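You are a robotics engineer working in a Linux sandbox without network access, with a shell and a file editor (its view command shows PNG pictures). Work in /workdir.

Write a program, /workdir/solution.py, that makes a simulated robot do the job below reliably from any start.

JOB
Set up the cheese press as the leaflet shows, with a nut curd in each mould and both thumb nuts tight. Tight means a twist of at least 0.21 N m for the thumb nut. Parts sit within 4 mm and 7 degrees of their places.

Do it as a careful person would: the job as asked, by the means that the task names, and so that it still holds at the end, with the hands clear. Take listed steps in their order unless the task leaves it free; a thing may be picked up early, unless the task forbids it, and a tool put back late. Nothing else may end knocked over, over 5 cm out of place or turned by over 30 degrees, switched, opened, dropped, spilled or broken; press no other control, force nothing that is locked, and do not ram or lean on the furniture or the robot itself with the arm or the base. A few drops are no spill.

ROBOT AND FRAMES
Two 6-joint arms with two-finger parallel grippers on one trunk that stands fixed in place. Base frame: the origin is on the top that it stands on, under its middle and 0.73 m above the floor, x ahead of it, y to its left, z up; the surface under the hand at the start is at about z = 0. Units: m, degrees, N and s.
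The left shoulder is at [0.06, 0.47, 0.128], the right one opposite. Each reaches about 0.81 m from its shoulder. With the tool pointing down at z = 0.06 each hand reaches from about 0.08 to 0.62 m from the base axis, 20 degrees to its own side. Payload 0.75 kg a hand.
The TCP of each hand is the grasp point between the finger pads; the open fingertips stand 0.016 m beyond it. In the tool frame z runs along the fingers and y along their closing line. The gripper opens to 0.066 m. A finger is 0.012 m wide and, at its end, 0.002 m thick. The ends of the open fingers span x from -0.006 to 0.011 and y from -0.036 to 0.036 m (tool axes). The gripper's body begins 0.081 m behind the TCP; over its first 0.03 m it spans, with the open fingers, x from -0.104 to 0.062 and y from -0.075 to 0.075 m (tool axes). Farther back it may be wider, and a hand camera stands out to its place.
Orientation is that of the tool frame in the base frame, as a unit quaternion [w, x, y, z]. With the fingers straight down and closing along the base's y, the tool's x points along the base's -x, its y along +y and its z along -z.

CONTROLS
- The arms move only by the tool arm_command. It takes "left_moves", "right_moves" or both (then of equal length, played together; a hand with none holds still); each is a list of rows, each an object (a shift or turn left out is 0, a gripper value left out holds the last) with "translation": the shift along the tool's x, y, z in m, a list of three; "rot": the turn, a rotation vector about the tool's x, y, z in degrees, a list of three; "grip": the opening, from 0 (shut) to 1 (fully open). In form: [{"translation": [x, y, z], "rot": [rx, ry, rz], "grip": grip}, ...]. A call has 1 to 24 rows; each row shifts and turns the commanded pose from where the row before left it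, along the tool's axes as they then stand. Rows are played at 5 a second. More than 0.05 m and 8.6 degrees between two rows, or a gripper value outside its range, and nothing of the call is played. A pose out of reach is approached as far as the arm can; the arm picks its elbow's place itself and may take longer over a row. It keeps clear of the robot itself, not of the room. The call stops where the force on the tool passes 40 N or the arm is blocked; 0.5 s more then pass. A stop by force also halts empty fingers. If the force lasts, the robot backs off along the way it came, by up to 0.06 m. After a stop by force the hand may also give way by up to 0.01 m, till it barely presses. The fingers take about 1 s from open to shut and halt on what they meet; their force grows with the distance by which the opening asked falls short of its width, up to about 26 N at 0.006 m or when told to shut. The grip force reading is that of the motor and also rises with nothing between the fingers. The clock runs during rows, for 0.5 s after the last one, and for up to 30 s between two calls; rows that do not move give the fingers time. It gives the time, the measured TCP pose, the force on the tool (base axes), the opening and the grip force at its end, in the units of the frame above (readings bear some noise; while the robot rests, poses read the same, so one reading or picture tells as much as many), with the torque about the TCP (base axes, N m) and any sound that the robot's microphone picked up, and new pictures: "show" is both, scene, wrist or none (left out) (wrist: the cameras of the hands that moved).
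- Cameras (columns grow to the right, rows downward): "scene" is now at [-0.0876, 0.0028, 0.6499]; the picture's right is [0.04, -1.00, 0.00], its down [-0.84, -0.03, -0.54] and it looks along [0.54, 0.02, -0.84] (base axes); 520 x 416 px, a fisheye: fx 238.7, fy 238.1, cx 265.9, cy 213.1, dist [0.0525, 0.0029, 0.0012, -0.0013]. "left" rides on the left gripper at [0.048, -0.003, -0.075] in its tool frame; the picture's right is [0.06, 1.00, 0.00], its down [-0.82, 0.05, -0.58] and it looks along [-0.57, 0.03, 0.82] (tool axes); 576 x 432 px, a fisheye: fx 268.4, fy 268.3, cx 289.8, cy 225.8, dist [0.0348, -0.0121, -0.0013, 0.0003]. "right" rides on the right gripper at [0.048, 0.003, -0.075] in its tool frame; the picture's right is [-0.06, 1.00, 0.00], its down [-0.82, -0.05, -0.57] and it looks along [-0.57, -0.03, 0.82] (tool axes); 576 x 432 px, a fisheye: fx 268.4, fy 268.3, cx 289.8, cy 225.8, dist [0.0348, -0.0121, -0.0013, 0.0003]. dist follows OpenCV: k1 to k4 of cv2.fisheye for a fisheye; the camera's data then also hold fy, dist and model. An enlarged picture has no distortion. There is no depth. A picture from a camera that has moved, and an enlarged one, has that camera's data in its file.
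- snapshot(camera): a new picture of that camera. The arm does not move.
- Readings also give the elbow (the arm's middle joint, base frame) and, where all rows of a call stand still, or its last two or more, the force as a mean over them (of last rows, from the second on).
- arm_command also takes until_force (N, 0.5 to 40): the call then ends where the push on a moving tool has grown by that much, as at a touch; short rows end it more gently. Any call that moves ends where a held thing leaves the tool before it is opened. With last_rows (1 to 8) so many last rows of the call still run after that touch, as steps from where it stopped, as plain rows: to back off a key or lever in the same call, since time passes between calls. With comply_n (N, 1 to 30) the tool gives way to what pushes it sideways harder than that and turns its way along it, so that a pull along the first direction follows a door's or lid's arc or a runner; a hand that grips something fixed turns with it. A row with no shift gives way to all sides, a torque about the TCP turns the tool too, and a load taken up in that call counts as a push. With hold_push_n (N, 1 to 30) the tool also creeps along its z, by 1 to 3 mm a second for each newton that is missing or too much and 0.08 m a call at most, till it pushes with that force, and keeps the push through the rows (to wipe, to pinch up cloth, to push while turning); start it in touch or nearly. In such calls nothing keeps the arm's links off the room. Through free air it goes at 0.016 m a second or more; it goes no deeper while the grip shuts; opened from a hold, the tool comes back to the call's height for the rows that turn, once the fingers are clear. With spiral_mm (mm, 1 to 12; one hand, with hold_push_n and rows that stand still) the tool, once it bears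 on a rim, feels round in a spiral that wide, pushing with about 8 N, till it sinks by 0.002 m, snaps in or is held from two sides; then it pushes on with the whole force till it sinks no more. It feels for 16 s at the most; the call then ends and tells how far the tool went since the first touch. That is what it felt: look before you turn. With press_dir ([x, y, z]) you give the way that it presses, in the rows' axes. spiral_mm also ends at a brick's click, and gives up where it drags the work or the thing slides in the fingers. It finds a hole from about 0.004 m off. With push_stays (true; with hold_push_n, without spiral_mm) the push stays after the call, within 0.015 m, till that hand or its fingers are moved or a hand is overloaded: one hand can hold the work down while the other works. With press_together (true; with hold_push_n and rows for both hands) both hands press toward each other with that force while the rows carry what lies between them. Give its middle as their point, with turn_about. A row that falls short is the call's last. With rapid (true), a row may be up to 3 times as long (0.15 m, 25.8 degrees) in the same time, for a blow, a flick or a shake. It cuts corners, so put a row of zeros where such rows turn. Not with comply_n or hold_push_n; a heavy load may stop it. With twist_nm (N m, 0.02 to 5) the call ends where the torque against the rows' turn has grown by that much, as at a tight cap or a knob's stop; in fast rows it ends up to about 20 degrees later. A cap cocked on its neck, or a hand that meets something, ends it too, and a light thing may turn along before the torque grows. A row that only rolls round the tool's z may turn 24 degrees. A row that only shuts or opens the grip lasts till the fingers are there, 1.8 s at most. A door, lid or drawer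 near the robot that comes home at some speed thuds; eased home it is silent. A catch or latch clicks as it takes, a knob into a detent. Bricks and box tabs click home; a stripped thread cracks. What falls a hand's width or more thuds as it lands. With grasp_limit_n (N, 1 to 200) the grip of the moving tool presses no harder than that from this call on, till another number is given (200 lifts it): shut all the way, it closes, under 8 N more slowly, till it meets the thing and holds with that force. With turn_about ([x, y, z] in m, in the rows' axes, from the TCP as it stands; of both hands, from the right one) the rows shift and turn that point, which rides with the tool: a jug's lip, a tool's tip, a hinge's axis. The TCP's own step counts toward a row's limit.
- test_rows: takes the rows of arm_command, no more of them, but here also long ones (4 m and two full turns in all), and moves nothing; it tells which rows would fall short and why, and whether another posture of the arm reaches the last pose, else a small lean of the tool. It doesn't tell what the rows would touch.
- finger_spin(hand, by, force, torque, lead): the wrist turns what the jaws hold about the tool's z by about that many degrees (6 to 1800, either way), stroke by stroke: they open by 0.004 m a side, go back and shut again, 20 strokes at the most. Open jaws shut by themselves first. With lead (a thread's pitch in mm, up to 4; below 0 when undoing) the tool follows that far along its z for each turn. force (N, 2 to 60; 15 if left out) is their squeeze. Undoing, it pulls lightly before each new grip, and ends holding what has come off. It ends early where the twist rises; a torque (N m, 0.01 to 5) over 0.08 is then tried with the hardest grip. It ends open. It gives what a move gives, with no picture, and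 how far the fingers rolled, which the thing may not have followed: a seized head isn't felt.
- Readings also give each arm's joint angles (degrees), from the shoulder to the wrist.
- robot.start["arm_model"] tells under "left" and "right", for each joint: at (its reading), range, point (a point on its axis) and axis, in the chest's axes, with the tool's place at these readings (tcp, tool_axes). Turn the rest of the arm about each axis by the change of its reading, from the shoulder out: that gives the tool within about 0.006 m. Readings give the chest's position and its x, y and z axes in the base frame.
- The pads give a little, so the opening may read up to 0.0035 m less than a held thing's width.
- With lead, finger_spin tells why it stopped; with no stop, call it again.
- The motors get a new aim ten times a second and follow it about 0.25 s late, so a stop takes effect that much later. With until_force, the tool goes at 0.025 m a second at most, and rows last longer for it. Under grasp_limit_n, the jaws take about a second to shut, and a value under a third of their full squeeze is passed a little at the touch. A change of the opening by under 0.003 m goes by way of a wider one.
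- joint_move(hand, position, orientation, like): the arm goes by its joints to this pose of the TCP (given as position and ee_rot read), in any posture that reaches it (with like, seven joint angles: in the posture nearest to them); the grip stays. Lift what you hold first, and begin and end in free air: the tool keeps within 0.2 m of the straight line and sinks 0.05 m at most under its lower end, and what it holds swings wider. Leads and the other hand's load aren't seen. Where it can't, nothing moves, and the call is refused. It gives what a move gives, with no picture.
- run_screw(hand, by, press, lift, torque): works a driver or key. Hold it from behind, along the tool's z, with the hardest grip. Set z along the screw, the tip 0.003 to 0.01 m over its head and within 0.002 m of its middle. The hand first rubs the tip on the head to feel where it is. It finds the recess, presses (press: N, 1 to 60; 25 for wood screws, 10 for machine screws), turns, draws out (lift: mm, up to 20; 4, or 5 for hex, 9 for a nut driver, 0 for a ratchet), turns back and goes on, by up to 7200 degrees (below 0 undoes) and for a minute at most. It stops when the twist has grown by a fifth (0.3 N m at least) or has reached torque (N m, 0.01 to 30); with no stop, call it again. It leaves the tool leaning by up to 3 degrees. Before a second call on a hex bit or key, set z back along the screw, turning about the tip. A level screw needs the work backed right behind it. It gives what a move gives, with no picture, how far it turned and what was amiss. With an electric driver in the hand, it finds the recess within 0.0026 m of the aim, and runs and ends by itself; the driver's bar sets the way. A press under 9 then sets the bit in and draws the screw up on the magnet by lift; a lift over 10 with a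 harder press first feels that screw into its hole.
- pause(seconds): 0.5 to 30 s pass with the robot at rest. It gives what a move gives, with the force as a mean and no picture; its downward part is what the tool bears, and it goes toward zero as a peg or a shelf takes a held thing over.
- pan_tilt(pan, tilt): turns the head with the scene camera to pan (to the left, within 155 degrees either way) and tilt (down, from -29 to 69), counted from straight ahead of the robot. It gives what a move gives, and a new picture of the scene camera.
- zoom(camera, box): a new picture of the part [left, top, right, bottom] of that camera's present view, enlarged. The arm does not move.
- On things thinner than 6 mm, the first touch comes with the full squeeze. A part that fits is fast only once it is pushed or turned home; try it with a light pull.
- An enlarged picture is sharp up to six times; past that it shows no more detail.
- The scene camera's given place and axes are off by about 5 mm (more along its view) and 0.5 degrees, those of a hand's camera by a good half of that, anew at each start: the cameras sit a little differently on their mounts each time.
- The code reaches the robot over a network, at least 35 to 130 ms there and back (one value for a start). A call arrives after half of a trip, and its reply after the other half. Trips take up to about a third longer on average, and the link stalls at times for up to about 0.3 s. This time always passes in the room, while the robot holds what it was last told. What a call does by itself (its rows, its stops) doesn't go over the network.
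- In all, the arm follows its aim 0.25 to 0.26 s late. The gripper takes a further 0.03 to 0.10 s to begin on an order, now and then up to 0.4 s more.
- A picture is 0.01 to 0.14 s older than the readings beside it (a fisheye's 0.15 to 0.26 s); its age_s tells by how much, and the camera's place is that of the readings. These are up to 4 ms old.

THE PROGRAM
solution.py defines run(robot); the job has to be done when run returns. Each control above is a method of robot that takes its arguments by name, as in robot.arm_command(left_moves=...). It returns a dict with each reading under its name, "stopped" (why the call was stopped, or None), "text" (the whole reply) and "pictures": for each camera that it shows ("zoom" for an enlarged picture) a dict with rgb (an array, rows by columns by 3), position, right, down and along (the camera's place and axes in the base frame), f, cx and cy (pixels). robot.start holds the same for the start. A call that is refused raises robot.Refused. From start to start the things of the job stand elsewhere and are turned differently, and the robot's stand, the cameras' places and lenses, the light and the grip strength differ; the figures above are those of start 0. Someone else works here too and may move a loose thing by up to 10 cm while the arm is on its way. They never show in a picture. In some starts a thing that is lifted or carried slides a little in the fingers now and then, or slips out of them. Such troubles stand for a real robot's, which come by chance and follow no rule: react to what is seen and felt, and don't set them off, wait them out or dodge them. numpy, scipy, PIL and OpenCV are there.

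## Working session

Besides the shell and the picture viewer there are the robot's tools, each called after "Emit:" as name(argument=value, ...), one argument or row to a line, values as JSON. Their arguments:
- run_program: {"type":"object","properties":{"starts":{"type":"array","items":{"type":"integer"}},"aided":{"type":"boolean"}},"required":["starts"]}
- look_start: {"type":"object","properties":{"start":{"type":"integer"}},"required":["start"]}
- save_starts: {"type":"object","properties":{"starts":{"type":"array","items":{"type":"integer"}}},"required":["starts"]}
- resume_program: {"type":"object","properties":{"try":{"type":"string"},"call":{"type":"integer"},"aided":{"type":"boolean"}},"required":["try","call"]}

Start 0 reads:
clock: 0.0
left_position: [0.3328, 0.1224, 0.2683]
left_ee_rot: [-0.003, 0.001, 1.0, 0.005]
left_wrist_force: [0.3, -0.2, 0.5]
left_torque: [0.02, 0.03, -0.01]
left_width: 0.066
left_finger_force: 0.1
left_joint angles: [51.9, 19.0, 0.0, 56.4, 0.0, 105.3, 51.8]
left_elbow: [0.155, 0.349, 0.3919]
right_position: [0.3235, -0.1441, 0.2288]
right_ee_rot: [-0.003, -0.001, 1.0, -0.005]
right_wrist_force: [0.0, -0.2, 0.0]
right_torque: [-0.02, 0.03, 0.01]
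right_width: 0.066
right_finger_force: 0.0
right_joint angles: [51.1, 12.4, 0.0, 73.8, 0.0, 94.6, 51.0]
right_elbow: [0.1372, -0.375, 0.4079]
chest position: [0.0001, 0.0002, 0.1279]
chest axes: [[1.0, 0.0, 0.0], [0.0, 1.0, 0.0], [0.0, 0.0, 1.0]]
head pan, tilt: [2.2, 57.5]
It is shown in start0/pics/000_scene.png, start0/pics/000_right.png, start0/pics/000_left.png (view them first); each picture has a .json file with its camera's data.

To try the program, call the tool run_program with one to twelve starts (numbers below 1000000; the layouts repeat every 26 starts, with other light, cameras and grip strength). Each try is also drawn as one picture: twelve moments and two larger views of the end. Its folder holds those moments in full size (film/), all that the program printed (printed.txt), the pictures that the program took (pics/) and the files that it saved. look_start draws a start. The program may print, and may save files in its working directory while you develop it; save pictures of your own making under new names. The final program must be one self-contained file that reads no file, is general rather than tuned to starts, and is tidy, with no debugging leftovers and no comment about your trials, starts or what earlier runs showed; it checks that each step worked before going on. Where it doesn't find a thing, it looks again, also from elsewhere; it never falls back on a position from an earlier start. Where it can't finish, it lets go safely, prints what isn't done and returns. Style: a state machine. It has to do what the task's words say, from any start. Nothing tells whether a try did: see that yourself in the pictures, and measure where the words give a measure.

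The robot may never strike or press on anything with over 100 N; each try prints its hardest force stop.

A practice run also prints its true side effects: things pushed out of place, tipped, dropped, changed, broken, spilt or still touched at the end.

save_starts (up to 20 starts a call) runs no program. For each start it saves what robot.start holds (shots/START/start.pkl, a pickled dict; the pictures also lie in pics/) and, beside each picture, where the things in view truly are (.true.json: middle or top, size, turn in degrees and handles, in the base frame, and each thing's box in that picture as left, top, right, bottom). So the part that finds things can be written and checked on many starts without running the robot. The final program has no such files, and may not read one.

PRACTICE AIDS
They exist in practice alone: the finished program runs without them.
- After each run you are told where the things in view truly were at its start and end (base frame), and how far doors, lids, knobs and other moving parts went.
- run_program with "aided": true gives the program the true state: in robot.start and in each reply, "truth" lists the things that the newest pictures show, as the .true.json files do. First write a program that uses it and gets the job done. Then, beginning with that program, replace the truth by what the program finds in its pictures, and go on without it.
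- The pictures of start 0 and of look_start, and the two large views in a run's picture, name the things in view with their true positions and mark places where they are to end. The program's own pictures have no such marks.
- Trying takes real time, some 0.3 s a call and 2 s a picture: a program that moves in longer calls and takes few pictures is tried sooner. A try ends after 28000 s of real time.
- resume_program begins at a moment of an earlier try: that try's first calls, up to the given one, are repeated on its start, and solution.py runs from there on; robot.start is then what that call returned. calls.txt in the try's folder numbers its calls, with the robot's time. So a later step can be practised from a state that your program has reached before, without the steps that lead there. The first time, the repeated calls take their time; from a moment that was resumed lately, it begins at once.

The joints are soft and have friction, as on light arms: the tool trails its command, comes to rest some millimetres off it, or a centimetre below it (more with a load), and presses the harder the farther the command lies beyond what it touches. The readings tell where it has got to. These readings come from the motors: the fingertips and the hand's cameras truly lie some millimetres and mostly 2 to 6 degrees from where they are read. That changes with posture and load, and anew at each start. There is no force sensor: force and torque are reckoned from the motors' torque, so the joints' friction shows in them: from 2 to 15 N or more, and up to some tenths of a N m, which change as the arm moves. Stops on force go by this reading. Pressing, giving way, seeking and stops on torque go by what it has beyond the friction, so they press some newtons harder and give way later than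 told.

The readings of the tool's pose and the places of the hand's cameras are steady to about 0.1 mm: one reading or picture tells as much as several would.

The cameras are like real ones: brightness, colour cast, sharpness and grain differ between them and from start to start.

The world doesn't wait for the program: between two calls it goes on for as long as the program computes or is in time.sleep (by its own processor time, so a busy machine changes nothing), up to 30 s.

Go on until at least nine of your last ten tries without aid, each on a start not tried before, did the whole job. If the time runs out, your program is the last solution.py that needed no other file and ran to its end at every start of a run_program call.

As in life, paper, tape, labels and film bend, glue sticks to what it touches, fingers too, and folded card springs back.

```bash
cd /workdir; ls -laR . | head -50; cat start0/pics/*.json; nproc; free -g; python3 -V
```

```text
.:
total 16
drwxr-xr-x  4 agent agent 4096 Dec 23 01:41 .
drwxr-xr-x 22 root  root  4096 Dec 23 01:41 ..
drwxr-xr-x  2 agent agent 4096 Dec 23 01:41 pics
drwxr-xr-x  3 agent agent 4096 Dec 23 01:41 start0

./pics:
total 8
drwxr-xr-x 2 agent agent 4096 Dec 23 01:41 .
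drwxr-xr-x 4 agent agent 4096 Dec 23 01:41 ..

./start0:
total 12
drwxr-xr-x 3 agent agent 4096 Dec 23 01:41 .
drwxr-xr-x 4 agent agent 4096 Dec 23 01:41 ..
drwxr-xr-x 2 agent agent 4096 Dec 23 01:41 pics

./start0/pics:
total 1016
drwxr-xr-x 2 agent agent   4096 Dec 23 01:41 .
drwxr-xr-x 3 agent agent   4096 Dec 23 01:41 ..
-rw-r--r-- 1 agent agent    273 Jan  1  1970 000_left.json
-rw-r--r-- 1 agent agent 305674 Jan  1  1970 000_left.png
-rw-r--r-- 1 agent agent    277 Jan  1  1970 000_right.json
-rw-r--r-- 1 agent agent 353792 Jan  1  1970 000_right.png
-rw-r--r-- 1 agent agent    272 Jan  1  1970 000_scene.json
-rw-r--r-- 1 agent agent 352682 Jan  1  1970 000_scene.png
{"position": [0.2862, 0.119, 0.3434], "right": [-0.0591, 0.9982, 0.0107], "down": [0.8209, 0.0425, 0.5694], "along": [0.568, 0.0424, -0.8219], "f": 268.4, "cx": 289.8, "cy": 225.8, "fy": 268.3, "dist": [0.0348, -0.0121, -0.0013, 0.0003], "model": "fisheye", "age_s": 0.231}{"position": [0.2774, -0.1408, 0.3037], "right": [0.0583, 0.9982, -0.0111], "down": [0.8211, -0.0416, 0.5693], "along": [0.5678, -0.0423, -0.8221], "f": 268.4, "cx": 289.8, "cy": 225.8, "fy": 268.3, "dist": [0.0348, -0.0121, -0.0013, 0.0003], "model": "fisheye", "age_s": 0.16}{"position": [-0.0876, 0.0028, 0.6499], "right": [0.039, -0.9992, 0.0], "down": [-0.8423, -0.0329, -0.538], "along": [0.5376, 0.021, -0.8429], "f": 238.7, "cx": 265.9, "cy": 213.1, "fy": 238.1, "dist": [0.0525, 0.0029, 0.0012, -0.0013], "model": "fisheye", "age_s": 0.232}2
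               total        used        free      shared  buff/cache   available
Mem:               3           0           3           0           0           3
Swap:              0           0           0
Python 3.13.15
```

View /workdir/start0/pics/000_scene.png

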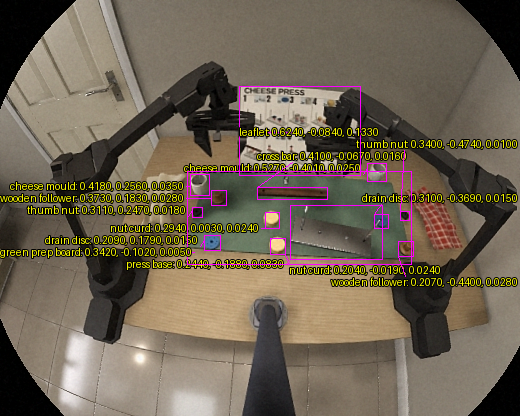

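View /workdir/start0/pics/000_right.png

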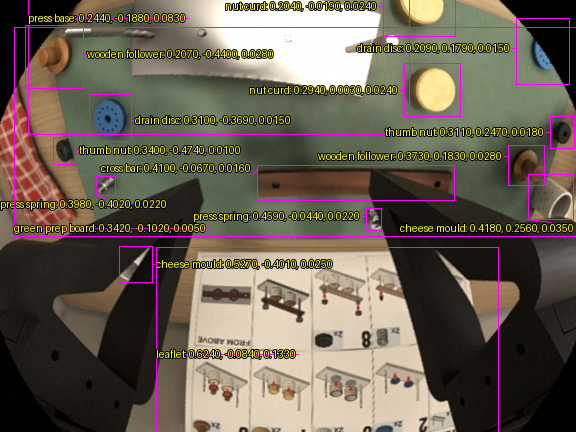

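View /workdir/start0/pics/000_left.png

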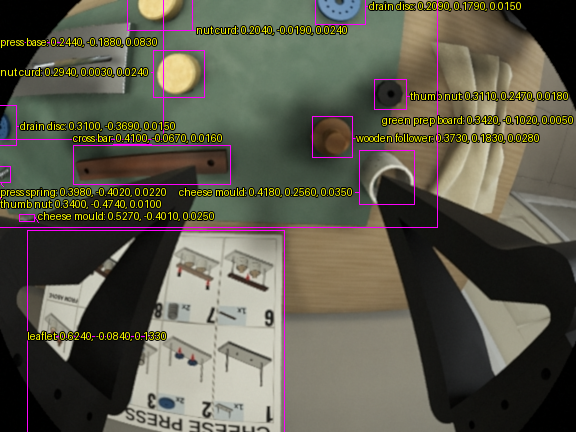

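```bash
cd /workdir; cat > solution.py <<'E'
import numpy as np, pickle
from PIL import Image
def run(robot):
    s=robot.start
    print({k:v for k,v in s.items() if k not in('pictures',)})
    r=robot.arm_command(left_moves=[{"translation":[0,0.04,0]}]*6,right_moves=[{"translation":[0,-0.04,0]}]*6,show="scene")
    print(r['text'])
    print({k:v for k,v in r.items() if k not in('pictures','truth')})
    for i,b in enumerate([[230,80,370,180],[235,82,305,135],[295,82,365,135],[235,125,305,178],[295,125,365,178],[280,190,400,280],[180,165,290,260],[340,160,430,265]]):
        r=robot.zoom(camera="scene",box=b)
        p=r['pictures']['zoom']
        print({k:v for k,v in p.items() if k!='rgb'},p['rgb'].shape)
        Image.fromarray(p['rgb']).save(f'z{i}.png')
    print(r['text'])
E
```

```text
(no output)
```

Emit:
run_program(
  starts=[0],
  aided=true,
)

```text
start 0: the program ran to its end; ended at 4 s after 9 calls; force stops 0; side effects: none; picture: runs/001_start0/film.png
truly, at the start (base frame, m): press base middle [0.244, -0.188, 0.083], turned -100.0 degrees; drain disc middle [0.209, 0.179, 0.015], turned 125.0 degrees; drain disc middle [0.31, -0.369, 0.015], turned 46.0 degrees; cheese mould middle [0.418, 0.256, 0.035], turned -14.0 degrees; cheese mould middle [0.527, -0.401, 0.025], turned 159.0 degrees; nut curd middle [0.294, 0.003, 0.024], turned -63.0 degrees; nut curd middle [0.204, -0.019, 0.024], turned -178.0 degrees; wooden follower middle [0.373, 0.183, 0.028], turned 84.0 degrees; wooden follower middle [0.207, -0.44, 0.028], turned -165.0 degrees; press spring middle [0.459, -0.044, 0.022], turned 65.0 degrees; press spring middle [0.398, -0.402, 0.022], turned 111.0 degrees; cross bar middle [0.41, -0.067, 0.016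], turned 91.0 degrees; thumb nut middle [0.311, 0.247, 0.018], turned -25.0 degrees; thumb nut middle [0.34, -0.474, 0.01], turned -155.0 degrees; green prep board middle [0.342, -0.102, 0.005], turned -91.0 degrees; leaflet middle [0.624, -0.084, 0.133], turned -90.0 degrees
truly, at the end (base frame, m): press base middle [0.244, -0.188, 0.083], turned -100.0 degrees; drain disc middle [0.209, 0.179, 0.015], turned 125.0 degrees; drain disc middle [0.31, -0.369, 0.015], turned 46.0 degrees; cheese mould middle [0.418, 0.256, 0.035], turned -14.0 degrees; cheese mould middle [0.527, -0.401, 0.025], turned 159.0 degrees; nut curd middle [0.294, 0.003, 0.024], turned -63.0 degrees; nut curd middle [0.204, -0.019, 0.024], turned -178.0 degrees; wooden follower middle [0.373, 0.183, 0.028], turned 84.0 degrees; wooden follower middle [0.207, -0.44, 0.028], turned -165.0 degrees; press spring middle [0.459, -0.044, 0.022], turned 65.0 degrees; press spring middle [0.398, -0.402, 0.022], turned 111.0 degrees; cross bar middle [0.41, -0.067, 0.016], turned 91.0 degrees; thumb nut middle [0.311, 0.247, 0.018], turned -25.0 degrees; thumb nut middle [0.34, -0.474, 0.01], turned -155.0 degrees; cream cloth middle [0.357, 0.4, 0.009], its own corners [[0.234, 0.305, 0.001], [0.241, 0.456, 0.001], [0.479, 0.5, 0.001], [0.478, 0.34, 0.001]], 43% lying open; red cloth middle [0.339, -0.614, 0.005], its own corners [[0.474, -0.544, 0.001], [0.467, -0.689, 0.001], [0.217, -0.715, 0.001], [0.209, -0.578, 0.001]], 56% lying open
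1], 'right_width': 0.066, 'right_finger_force': 0.0, 'right_joint angles': [18.3, -14.5, 0.0, 105.4, -0.1, 90.1, 18.1], 'right_elbow': [0.043, -0.4751, 0.4329], "left joints allow a turn about the tool's z of": [190.0, -150.0], "right joints allow a turn about the tool's z of": [150.0, -190.0], 'chest position': [0.0001, 0.0002, 0.1279], 'chest axes': [[1.0, 0.0, 0.0], [0.0, 1.0, 0.0], [0.0, 0.0, 1.0]], 'head pan, tilt': [2.2, 57.5]}
{'position': array([-0.0876,  0.0028,  0.6499]), 'right': array([ 0.039 , -0.9992,  0.    ]), 'down': array([-0.8423, -0.0329, -0.538 ]), 'along': array([ 0.5376,  0.021 , -0.8429]), 'f': 770.6, 'cx': 127.8, 'cy': 565.3, 'age_s': 0.24} (520, 520, 3)
{'position': array([-0.0876,  0.0028,  0.6499]), 'right': array([ 0.039 , -0.9992,  0.    ]), 'down': array([-0.8423, -0.0329, -0.538 ]), 'along': array([ 0.5376,  0.021 , -0.8429]), 'f': 1608.8, 'cx': 228.7, 'cy': 1020.3, 'age_s': 0.22} (520, 520, 3)
{'position': array([-0.0876,  0.0028,  0.6499]), 'right': array([ 0.039 , -0.9992,  0.    ]), 'down': array([-0.8423, -0.0329, -0.538 ]), 'along': array([ 0.5376,  0.021 , -0.8429]), 'f': 1470.4, 'cx': -185.9, 'cy': 977.6, 'age_s': 0.223} (520, 520, 3)
{'position': array([-0.0876,  0.0028,  0.6499]), 'right': array([ 0.039 , -0.9992,  0.    ]), 'down': array([-0.8423, -0.0329, -0.538 ]), 'along': array([ 0.5376,  0.021 , -0.8429]), 'f': 1692.5, 'cx': 229.2, 'cy': 713.9, 'age_s': 0.223} (520, 520, 3)
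{'position': array([-0.0876,  0.0028,  0.6499]), 'right': array([ 0.039 , -0.9992,  0.    ]), 'down': array([-0.8423, -0.0329, -0.538 ]), 'along': array([ 0.5376,  0.021 , -0.8429]), 'f': 1566.3, 'cx': -193.2, 'cy': 694.2, 'age_s': 0.226} (520, 520, 3)
{'position': array([-0.0876,  0.0028,  0.6499]), 'right': array([ 0.039 , -0.9992,  0.    ]), 'down': array([-0.8423, -0.0329, -0.538 ]), 'along': array([ 0.5376,  0.021 , -0.8429]), 'f': 907.1, 'cx': -53.9, 'cy': 164.6, 'age_s': 0.229} (520, 520, 3)
{'position': array([-0.0876,  0.0028,  0.6499]), 'right': array([ 0.039 , -0.9992,  0.    ]), 'down': array([-0.8423, -0.0329, -0.538 ]), 'along': array([ 0.5376,  0.021 , -0.8429]), 'f': 1082.3, 'cx': 408.8, 'cy': 262.9, 'age_s': 0.232} (520, 520, 3)
{'position': array([-0.0876,  0.0028,  0.6499]), 'right': array([ 0.039 , -0.9992,  0.    ]), 'down': array([-0.8423, -0.0329, -0.538 ]), 'along': array([ 0.5376,  0.021 , -0.8429]), 'f': 1004.7, 'cx': -306.3, 'cy': 262.9, 'age_s': 0.209} (520, 520, 3)
4.21 times; it has an f, cx and cy of its own
```

Emit:
save_starts(
  starts=[0,1,2,3,4,5,6,7,8,9,10,11,12],
)

```text
shots/0: start.pkl, pics/000_scene.true.json, pics/000_right.true.json, pics/000_left.true.json
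shots/1: start.pkl, pics/000_scene.true.json, pics/000_right.true.json, pics/000_left.true.json
shots/2: start.pkl, pics/000_scene.true.json, pics/000_right.true.json, pics/000_left.true.json
shots/3: start.pkl, pics/000_scene.true.json, pics/000_right.true.json, pics/000_left.true.json
shots/4: start.pkl, pics/000_scene.true.json, pics/000_right.true.json, pics/000_left.true.json
shots/5: start.pkl, pics/000_scene.true.json, pics/000_right.true.json, pics/000_left.true.json
shots/6: start.pkl, pics/000_scene.true.json, pics/000_right.true.json, pics/000_left.true.json
shots/7: start.pkl, pics/000_scene.true.json, pics/000_right.true.json, pics/000_left.true.json
shots/8: start.pkl, pics/000_scene.true.json, pics/000_right.true.json, pics/000_left.true.json
shots/9: start.pkl, pics/000_scene.true.json, pics/000_right.true.json, pics/000_left.true.json
shots/10: start.pkl, pics/000_scene.true.json, pics/000_right.true.json, pics/000_left.true.json
shots/11: start.pkl, pics/000_scene.true.json, pics/000_right.true.json, pics/000_left.true.json
shots/12: start.pkl, pics/000_scene.true.json, pics/000_right.true.json, pics/000_left.true.json
```

```bash
cd /workdir; ls -R runs/001_start0; cat runs/001_start0/printed.txt | head -c 14000; cat runs/001_start0/calls.txt
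```

```text
runs/001_start0:
calls.txt
film
film.png
pics
printed.txt
solution.py
z0.png
z1.png
z2.png
z3.png
z4.png
z5.png
z6.png
z7.png

runs/001_start0/film:
00_0s.png
01_0s.png
02_0s.png
03_2s.png
04_2s.png
05_2s.png
06_2s.png
07_2s.png
08_2s.png
09_4s.png
10_4s.png
11_4s.png

runs/001_start0/pics:
000_left.json
000_left.png
000_right.json
000_right.png
000_scene.json
000_scene.png
001_scene.json
001_scene.png
002_zoom.json
002_zoom.png
003_zoom.json
003_zoom.png
004_zoom.json
004_zoom.png
005_zoom.json
005_zoom.png
006_zoom.json
006_zoom.png
007_zoom.json
007_zoom.png
008_zoom.json
008_zoom.png
009_zoom.json
009_zoom.png
{'stopped': None, 'text': 'clock: 0.0\nleft_position: [0.3328, 0.1224, 0.2683]\nleft_ee_rot: [-0.003, 0.001, 1.0, 0.005]\nleft_wrist_force: [0.3, -0.2, 0.5]\nleft_torque: [0.02, 0.03, -0.01]\nleft_width: 0.066\nleft_finger_force: 0.1\nleft_joint angles: [51.9, 19.0, 0.0, 56.4, 0.0, 105.3, 51.8]\nleft_elbow: [0.155, 0.349, 0.3919]\nright_position: [0.3235, -0.1441, 0.2288]\nright_ee_rot: [-0.003, -0.001, 1.0, -0.005]\nright_wrist_force: [0.0, -0.2, 0.0]\nright_torque: [-0.02, 0.03, 0.01]\nright_width: 0.066\nright_finger_force: 0.0\nright_joint angles: [51.1, 12.4, 0.0, 73.8, 0.0, 94.6, 51.0]\nright_elbow: [0.1372, -0.375, 0.4079]\nchest position: [0.0001, 0.0002, 0.1279]\nchest axes: [[1.0, 0.0, 0.0], [0.0, 1.0, 0.0], [0.0, 0.0, 1.0]]\nhead pan, tilt: [2.2, 57.5]', 'clock': 0.0, 'left_position': [0.3328, 0.1224, 0.2683], 'left_ee_rot': [-0.003, 0.001, 1.0, 0.005], 'left_wrist_force': [0.3, -0.2, 0.5], 'left_torque': [0.02, 0.03, -0.01], 'left_width': 0.066, 'left_finger_force': 0.1, 'left_joint angles': [51.9, 19.0, 0.0, 56.4, 0.0, 105.3, 51.8], 'left_elbow': [0.155, 0.349, 0.3919], 'right_position': [0.3235, -0.1441, 0.2288], 'right_ee_rot': [-0.003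, -0.001, 1.0, -0.005], 'right_wrist_force': [0.0, -0.2, 0.0], 'right_torque': [-0.02, 0.03, 0.01], 'right_width': 0.066, 'right_finger_force': 0.0, 'right_joint angles': [51.1, 12.4, 0.0, 73.8, 0.0, 94.6, 51.0], 'right_elbow': [0.1372, -0.375, 0.4079], 'chest position': [0.0001, 0.0002, 0.1279], 'chest axes': [[1.0, 0.0, 0.0], [0.0, 1.0, 0.0], [0.0, 0.0, 1.0]], 'head pan, tilt': [2.2, 57.5], 'truth': [{'name': 'press base', 'centre': [0.244, -0.188, 0.083], 'size': [0.25, 0.09, 0.146], 'yaw': -100.0, 'tilt': 0, 'foot_top_z': [0.01, 0.156]}, {'name': 'drain disc', 'centre': [0.209, 0.179, 0.015], 'size': [0.048, 0.048, 0.01], 'yaw': 125.0, 'tilt': 0, 'foot_top_z': [0.01, 0.02]}, {'name': 'drain disc', 'centre': [0.31, -0.369, 0.015], 'size': [0.048, 0.048, 0.01], 'yaw': 46.0, 'tilt': 0, 'foot_top_z': [0.01, 0.02]}, {'name': 'cheese mould', 'centre': [0.418, 0.256, 0.035], 'size': [0.058, 0.058, 0.05], 'yaw': -14.0, 'tilt': 0, 'foot_top_z': [0.01, 0.06]}, {'name': 'cheese mould', 'centre': [0.527, -0.401, 0.025], 'size': [0.058, 0.058, 0.05], 'yaw': 159.0, 'tilt': 0, 'foot_top_z': [0.0, 0.05]}, {'name': 'nut curd', 'centre': [0.294, 0.003, 0.024], 'size': [0.046, 0.046, 0.028], 'yaw': -63.0, 'tilt': 0, 'foot_top_z': [0.01, 0.038]}, {'name': 'nut curd', 'centre': [0.204, -0.019, 0.024], 'size': [0.046, 0.046, 0.028], 'yaw': -178.0, 'tilt': 0, 'foot_top_z': [0.01, 0.038]}, {'name': 'wooden follower', 'centre': [0.373, 0.183, 0.028], 'size': [0.048, 0.048, 0.036], 'yaw': 84.0, 'tilt': 0, 'foot_top_z': [0.01, 0.046]}, {'name': 'wooden follower', 'centre': [0.207, -0.44, 0.028], 'size': [0.048, 0.048, 0.036], 'yaw': -165.0, 'tilt': 0, 'foot_top_z': [0.01, 0.046]}, {'name': 'press spring', 'centre': [0.459, -0.044, 0.022], 'size': [0.018, 0.018, 0.024], 'yaw': 65.0, 'tilt': 0,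 'foot_top_z': [0.01, 0.034]}, {'name': 'press spring', 'centre': [0.398, -0.402, 0.022], 'size': [0.018, 0.018, 0.024], 'yaw': 111.0, 'tilt': 0, 'foot_top_z': [0.01, 0.034]}, {'name': 'cross bar', 'centre': [0.41, -0.067, 0.016], 'size': [0.24, 0.03, 0.012], 'yaw': 91.0, 'tilt': 0, 'foot_top_z': [0.01, 0.022]}, {'name': 'thumb nut', 'centre': [0.311, 0.247, 0.018], 'size': [0.032, 0.032, 0.016], 'yaw': -25.0, 'tilt': 0, 'foot_top_z': [0.01, 0.026]}, {'name': 'thumb nut', 'centre': [0.34, -0.474, 0.01], 'size': [0.032, 0.032, 0.016], 'yaw': -155.0, 'tilt': 15, 'foot_top_z': [-0.003, 0.023]}, {'name': 'green prep board', 'centre': [0.342, -0.102, 0.005], 'size': [0.72, 0.32, 0.01], 'yaw': -91.0, 'tilt': 0, 'foot_top_z': [0.0, 0.01]}, {'name': 'leaflet', 'centre': [0.624, -0.084, 0.133], 'size': [0.42, 0.193, 0.265], 'yaw': -90.0, 'tilt': 0, 'foot_top_z': [0.0, 0.265]}], 'arm_model': {'left': {'at': [51.89, 18.99, 0.0, 56.42, -0.04, 105.31, 51.77], 'range': [[-175.0, 175.0], [-104.0, 70.0], [0.0, 0.0], [2.0, 178.0], [-175.0, 175.0], [-105.0, 126.0], [-175.0, 175.0]], 'point': [[0.06, 0.47, -0.048], [0.06, 0.47, 0.0], [0.06, 0.47, 0.0], [0.155, 0.3489, 0.2643], [0.2745, 0.1966, 0.3147], [0.3342, 0.1205, 0.3399], [0.3334, 0.1215, 0.2352]], 'axis': [[0.0, 0.0, -1.0], [0.7868, 0.6172, 0.0], [0.0, 0.0, 0.0], [0.7868, 0.6172, 0.0], [-0.5973, 0.7614, -0.252], [0.7867, 0.6173, 0.0007], [0.0072, -0.0103, 0.9999]], 'slides': [False, False, False, False, False, False, False], 'tcp': [0.3328, 0.1225, 0.1402], 'tool_axes': [[-1.0, 0.001, 0.0064], [0.0011, 0.9999, 0.0103], [-0.0064, 0.0103, -0.9999]]}, 'right': {'at': [51.07, 12.36, 0.0, 73.81, -0.04, 94.59, 50.96], 'range': [[-175.0, 175.0], [-104.0, 70.0], [0.0, 0.0], [2.0, 178.0], [-175.0, 175.0], [-105.0, 126.0], [-175.0, 175.0]], 'point':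 [[0.06, -0.47, -0.048], [0.06, -0.47, 0.0], [0.06, -0.47, 0.0], [0.1369, -0.3748, 0.2803], [0.2623, -0.2196, 0.2937], [0.325, -0.1419, 0.3004], [0.3242, -0.1431, 0.1956]], 'axis': [[0.0, 0.0, 1.0], [-0.7779, 0.6284, 0.0], [0.0, 0.0, 0.0], [-0.7779, 0.6284, 0.0], [0.627, 0.7762, 0.0668], [-0.7779, 0.6284, -0.0007], [-0.0078, -0.0107, -0.9999]], 'slides': [False, False, False, False, False, False, False], 'tcp': [0.3235, -0.1441, 0.1007], 'tool_axes': [[-1.0, -0.0011, 0.007], [-0.0012, 0.9999, -0.0107], [-0.007, -0.0107, -0.9999]]}}}
clock: 1.8
left_position: [0.3358, 0.3617, 0.2683]
left_ee_rot: [-0.012, 0.001, 1.0, 0.004]
left_wrist_force: [6.0, -2.6, 3.8]
left_torque: [0.04, 0.09, 0.0]
left_width: 0.066
left_finger_force: 0.1
left_joint angles: [21.3, -10.7, 0.0, 94.2, 0.2, 98.0, 21.2]
left_elbow: [0.063, 0.469, 0.434]
right_position: [0.3248, -0.3825, 0.2286]
right_ee_rot: [-0.008, -0.001, 1.0, -0.003]
right_wrist_force: [6.3, 2.2, 2.3]
right_torque: [-0.03, -0.04, 0.01]
right_width: 0.066
right_finger_force: 0.0
right_joint angles: [18.3, -14.5, 0.0, 105.4, -0.1, 90.1, 18.1]
right_elbow: [0.043, -0.4751, 0.4329]
left joints allow a turn about the tool's z of: [190.0, -150.0]
right joints allow a turn about the tool's z of: [150.0, -190.0]
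chest position: [0.0001, 0.0002, 0.1279]
chest axes: [[1.0, 0.0, 0.0], [0.0, 1.0, 0.0], [0.0, 0.0, 1.0]]
head pan, tilt: [2.2, 57.5]
{'stopped': None, 'text': "clock: 1.8\nleft_position: [0.3358, 0.3617, 0.2683]\nleft_ee_rot: [-0.012, 0.001, 1.0, 0.004]\nleft_wrist_force: [6.0, -2.6, 3.8]\nleft_torque: [0.04, 0.09, 0.0]\nleft_width: 0.066\nleft_finger_force: 0.1\nleft_joint angles: [21.3, -10.7, 0.0, 94.2, 0.2, 98.0, 21.2]\nleft_elbow: [0.063, 0.469, 0.434]\nright_position: [0.3248, -0.3825, 0.2286]\nright_ee_rot: [-0.008, -0.001, 1.0, -0.003]\nright_wrist_force: [6.3, 2.2, 2.3]\nright_torque: [-0.03, -0.04, 0.01]\nright_width: 0.066\nright_finger_force: 0.0\nright_joint angles: [18.3, -14.5, 0.0, 105.4, -0.1, 90.1, 18.1]\nright_elbow: [0.043, -0.4751, 0.4329]\nleft joints allow a turn about the tool's z of: [190.0, -150.0]\nright joints allow a turn about the tool's z of: [150.0, -190.0]\nchest position: [0.0001, 0.0002, 0.1279]\nchest axes: [[1.0, 0.0, 0.0], [0.0, 1.0, 0.0], [0.0, 0.0, 1.0]]\nhead pan, tilt: [2.2, 57.5]", 'clock': 1.8, 'left_position': [0.3358, 0.3617, 0.2683], 'left_ee_rot': [-0.012, 0.001, 1.0, 0.004], 'left_wrist_force': [6.0, -2.6, 3.8], 'left_torque': [0.04, 0.09, 0.0], 'left_width': 0.066, 'left_finger_force': 0.1, 'left_joint angles': [21.3, -10.7, 0.0, 94.2, 0.2, 98.0, 21.2], 'left_elbow': [0.063, 0.469, 0.434], 'right_position': [0.3248, -0.3825, 0.2286], 'right_ee_rot': [-0.008, -0.001, 1.0, -0.003], 'right_wrist_force': [6.3, 2.2, 2.3], 'right_torque': [-0.03, -0.04, 0.01], 'right_width': 0.066, 'right_finger_force': 0.0, 'right_joint angles': [18.3, -14.5, 0.0, 105.4, -0.1, 90.1, 18.1], 'right_elbow': [0.043, -0.4751, 0.4329], "left joints allow a turn about the tool's z of": [190.0, -150.0], "right joints allow a turn about the tool's z of":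 [150.0, -190.0], 'chest position': [0.0001, 0.0002, 0.1279], 'chest axes': [[1.0, 0.0, 0.0], [0.0, 1.0, 0.0], [0.0, 0.0, 1.0]], 'head pan, tilt': [2.2, 57.5]}
{'position': array([-0.0876,  0.0028,  0.6499]), 'right': array([ 0.039 , -0.9992,  0.    ]), 'down': array([-0.8423, -0.0329, -0.538 ]), 'along': array([ 0.5376,  0.021 , -0.8429]), 'f': 770.6, 'cx': 127.8, 'cy': 565.3, 'age_s': 0.24} (520, 520, 3)
{'position': array([-0.0876,  0.0028,  0.6499]), 'right': array([ 0.039 , -0.9992,  0.    ]), 'down': array([-0.8423, -0.0329, -0.538 ]), 'along': array([ 0.5376,  0.021 , -0.8429]), 'f': 1608.8, 'cx': 228.7, 'cy': 1020.3, 'age_s': 0.22} (520, 520, 3)
{'position': array([-0.0876,  0.0028,  0.6499]), 'right': array([ 0.039 , -0.9992,  0.    ]), 'down': array([-0.8423, -0.0329, -0.538 ]), 'along': array([ 0.5376,  0.021 , -0.8429]), 'f': 1470.4, 'cx': -185.9, 'cy': 977.6, 'age_s': 0.223} (520, 520, 3)
{'position': array([-0.0876,  0.0028,  0.6499]), 'right': array([ 0.039 , -0.9992,  0.    ]), 'down': array([-0.8423, -0.0329, -0.538 ]), 'along': array([ 0.5376,  0.021 , -0.8429]), 'f': 1692.5, 'cx': 229.2, 'cy': 713.9, 'age_s': 0.223} (520, 520, 3)
{'position': array([-0.0876,  0.0028,  0.6499]), 'right': array([ 0.039 , -0.9992,  0.    ]), 'down': array([-0.8423, -0.0329, -0.538 ]), 'along': array([ 0.5376,  0.021 , -0.8429]), 'f': 1566.3, 'cx': -193.2, 'cy': 694.2, 'age_s': 0.226} (520, 520, 3)
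{'position': array([-0.0876,  0.0028,  0.6499]), 'right': array([ 0.039 , -0.9992,  0.    ]), 'down': array([-0.8423, -0.0329, -0.538 ]), 'along': array([ 0.5376,  0.021 , -0.8429]), 'f': 907.1, 'cx': -53.9, 'cy': 164.6, 'age_s': 0.229} (520, 520, 3)
{'position': array([-0.0876,  0.0028,  0.6499]), 'right': array([ 0.039 , -0.9992,  0.    ]), 'down': array([-0.8423, -0.0329, -0.538 ]), 'along': array([ 0.5376,  0.021 , -0.8429]), 'f': 1082.3, 'cx': 408.8, 'cy': 262.9, 'age_s': 0.232} (520, 520, 3)
{'position': array([-0.0876,  0.0028,  0.6499]), 'right': array([ 0.039 , -0.9992,  0.    ]), 'down': array([-0.8423, -0.0329, -0.538 ]), 'along': array([ 0.5376,  0.021 , -0.8429]), 'f': 1004.7, 'cx': -306.3, 'cy': 262.9, 'age_s': 0.209} (520, 520, 3)
4.21 times; it has an f, cx and cy of its own
1 1.8 s arm_command
2 1.9 s zoom
3 2.2 s zoom
4 2.5 s zoom
5 2.8 s zoom
6 3.0 s zoom
7 3.3 s zoom
8 3.7 s zoom
9 4.0 s zoom
```

View /workdir/runs/001_start0/film.png

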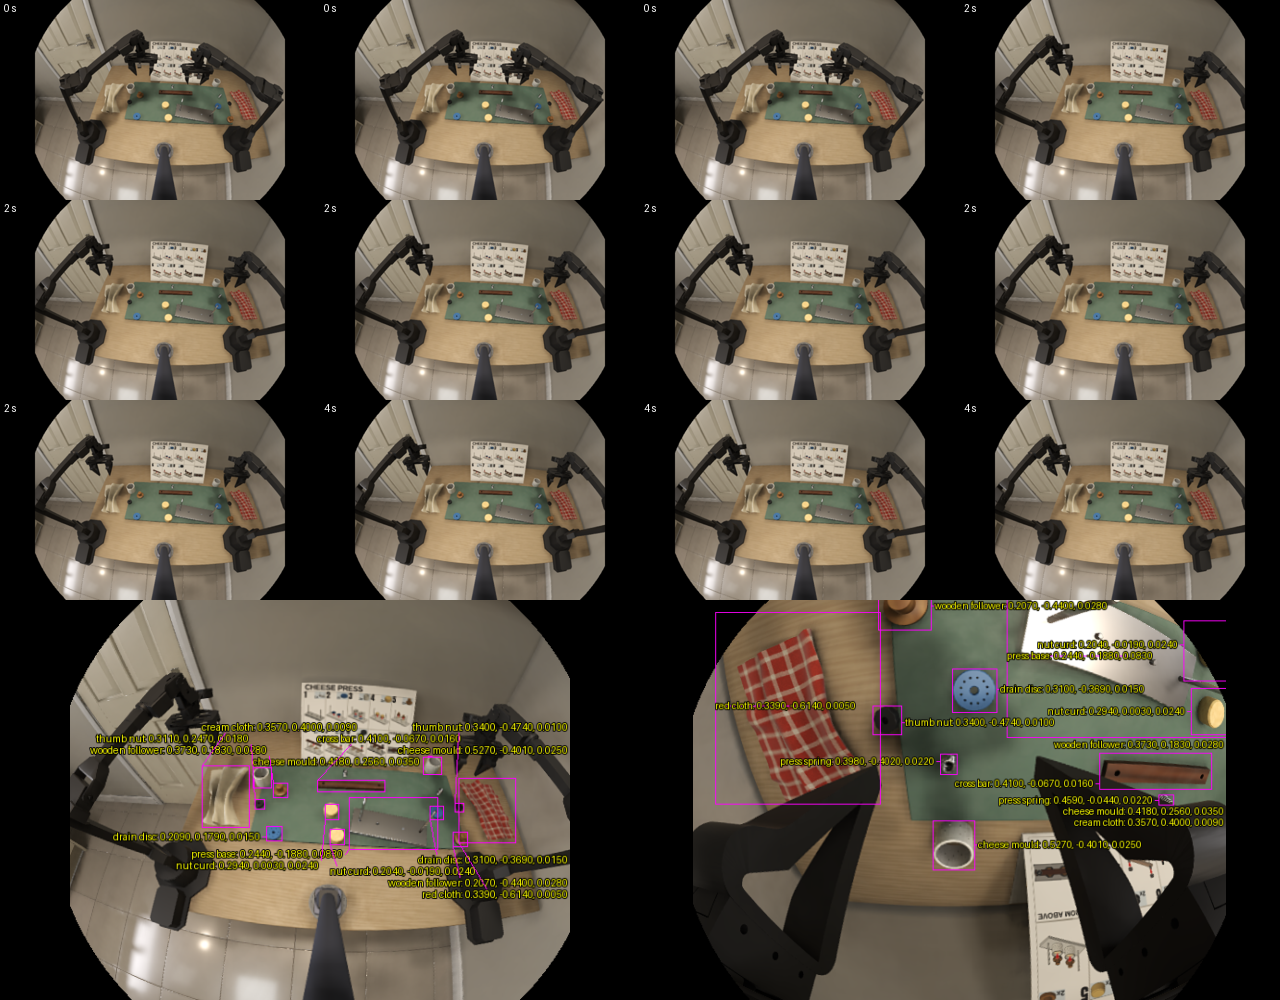

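```bash
cd /workdir; cat > mont.py <<'E'
import sys
from PIL import Image
def mont(files,out,cols=2,scale=1.0):
    ims=[Image.open(f).convert('RGB') if isinstance(f,str) else Image.fromarray(f) for f in files]
    if scale!=1: ims=[i.resize((int(i.width*scale),int(i.height*scale)),Image.LANCZOS) for i in ims]
    w=max(i.width for i in ims);h=max(i.height for i in ims)
    rows=(len(ims)+cols-1)//cols
    M=Image.new('RGB',(w*cols,h*rows))
    for k,i in enumerate(ims): M.paste(i,(k%cols*w,k//cols*h))
    M.save(out)
if __name__=='__main__':
    mont(sys.argv[4:],sys.argv[1],int(sys.argv[2]),float(sys.argv[3]))
E
mkdir -p v; python3 mont.py v/a.png 2 1.3 runs/001_start0/z{1,2,3,4}.png; python3 mont.py v/b.png 2 1.2 runs/001_start0/z{0,5,6,7}.png; pip list 2>/dev/null
```

```text
(no output)
```

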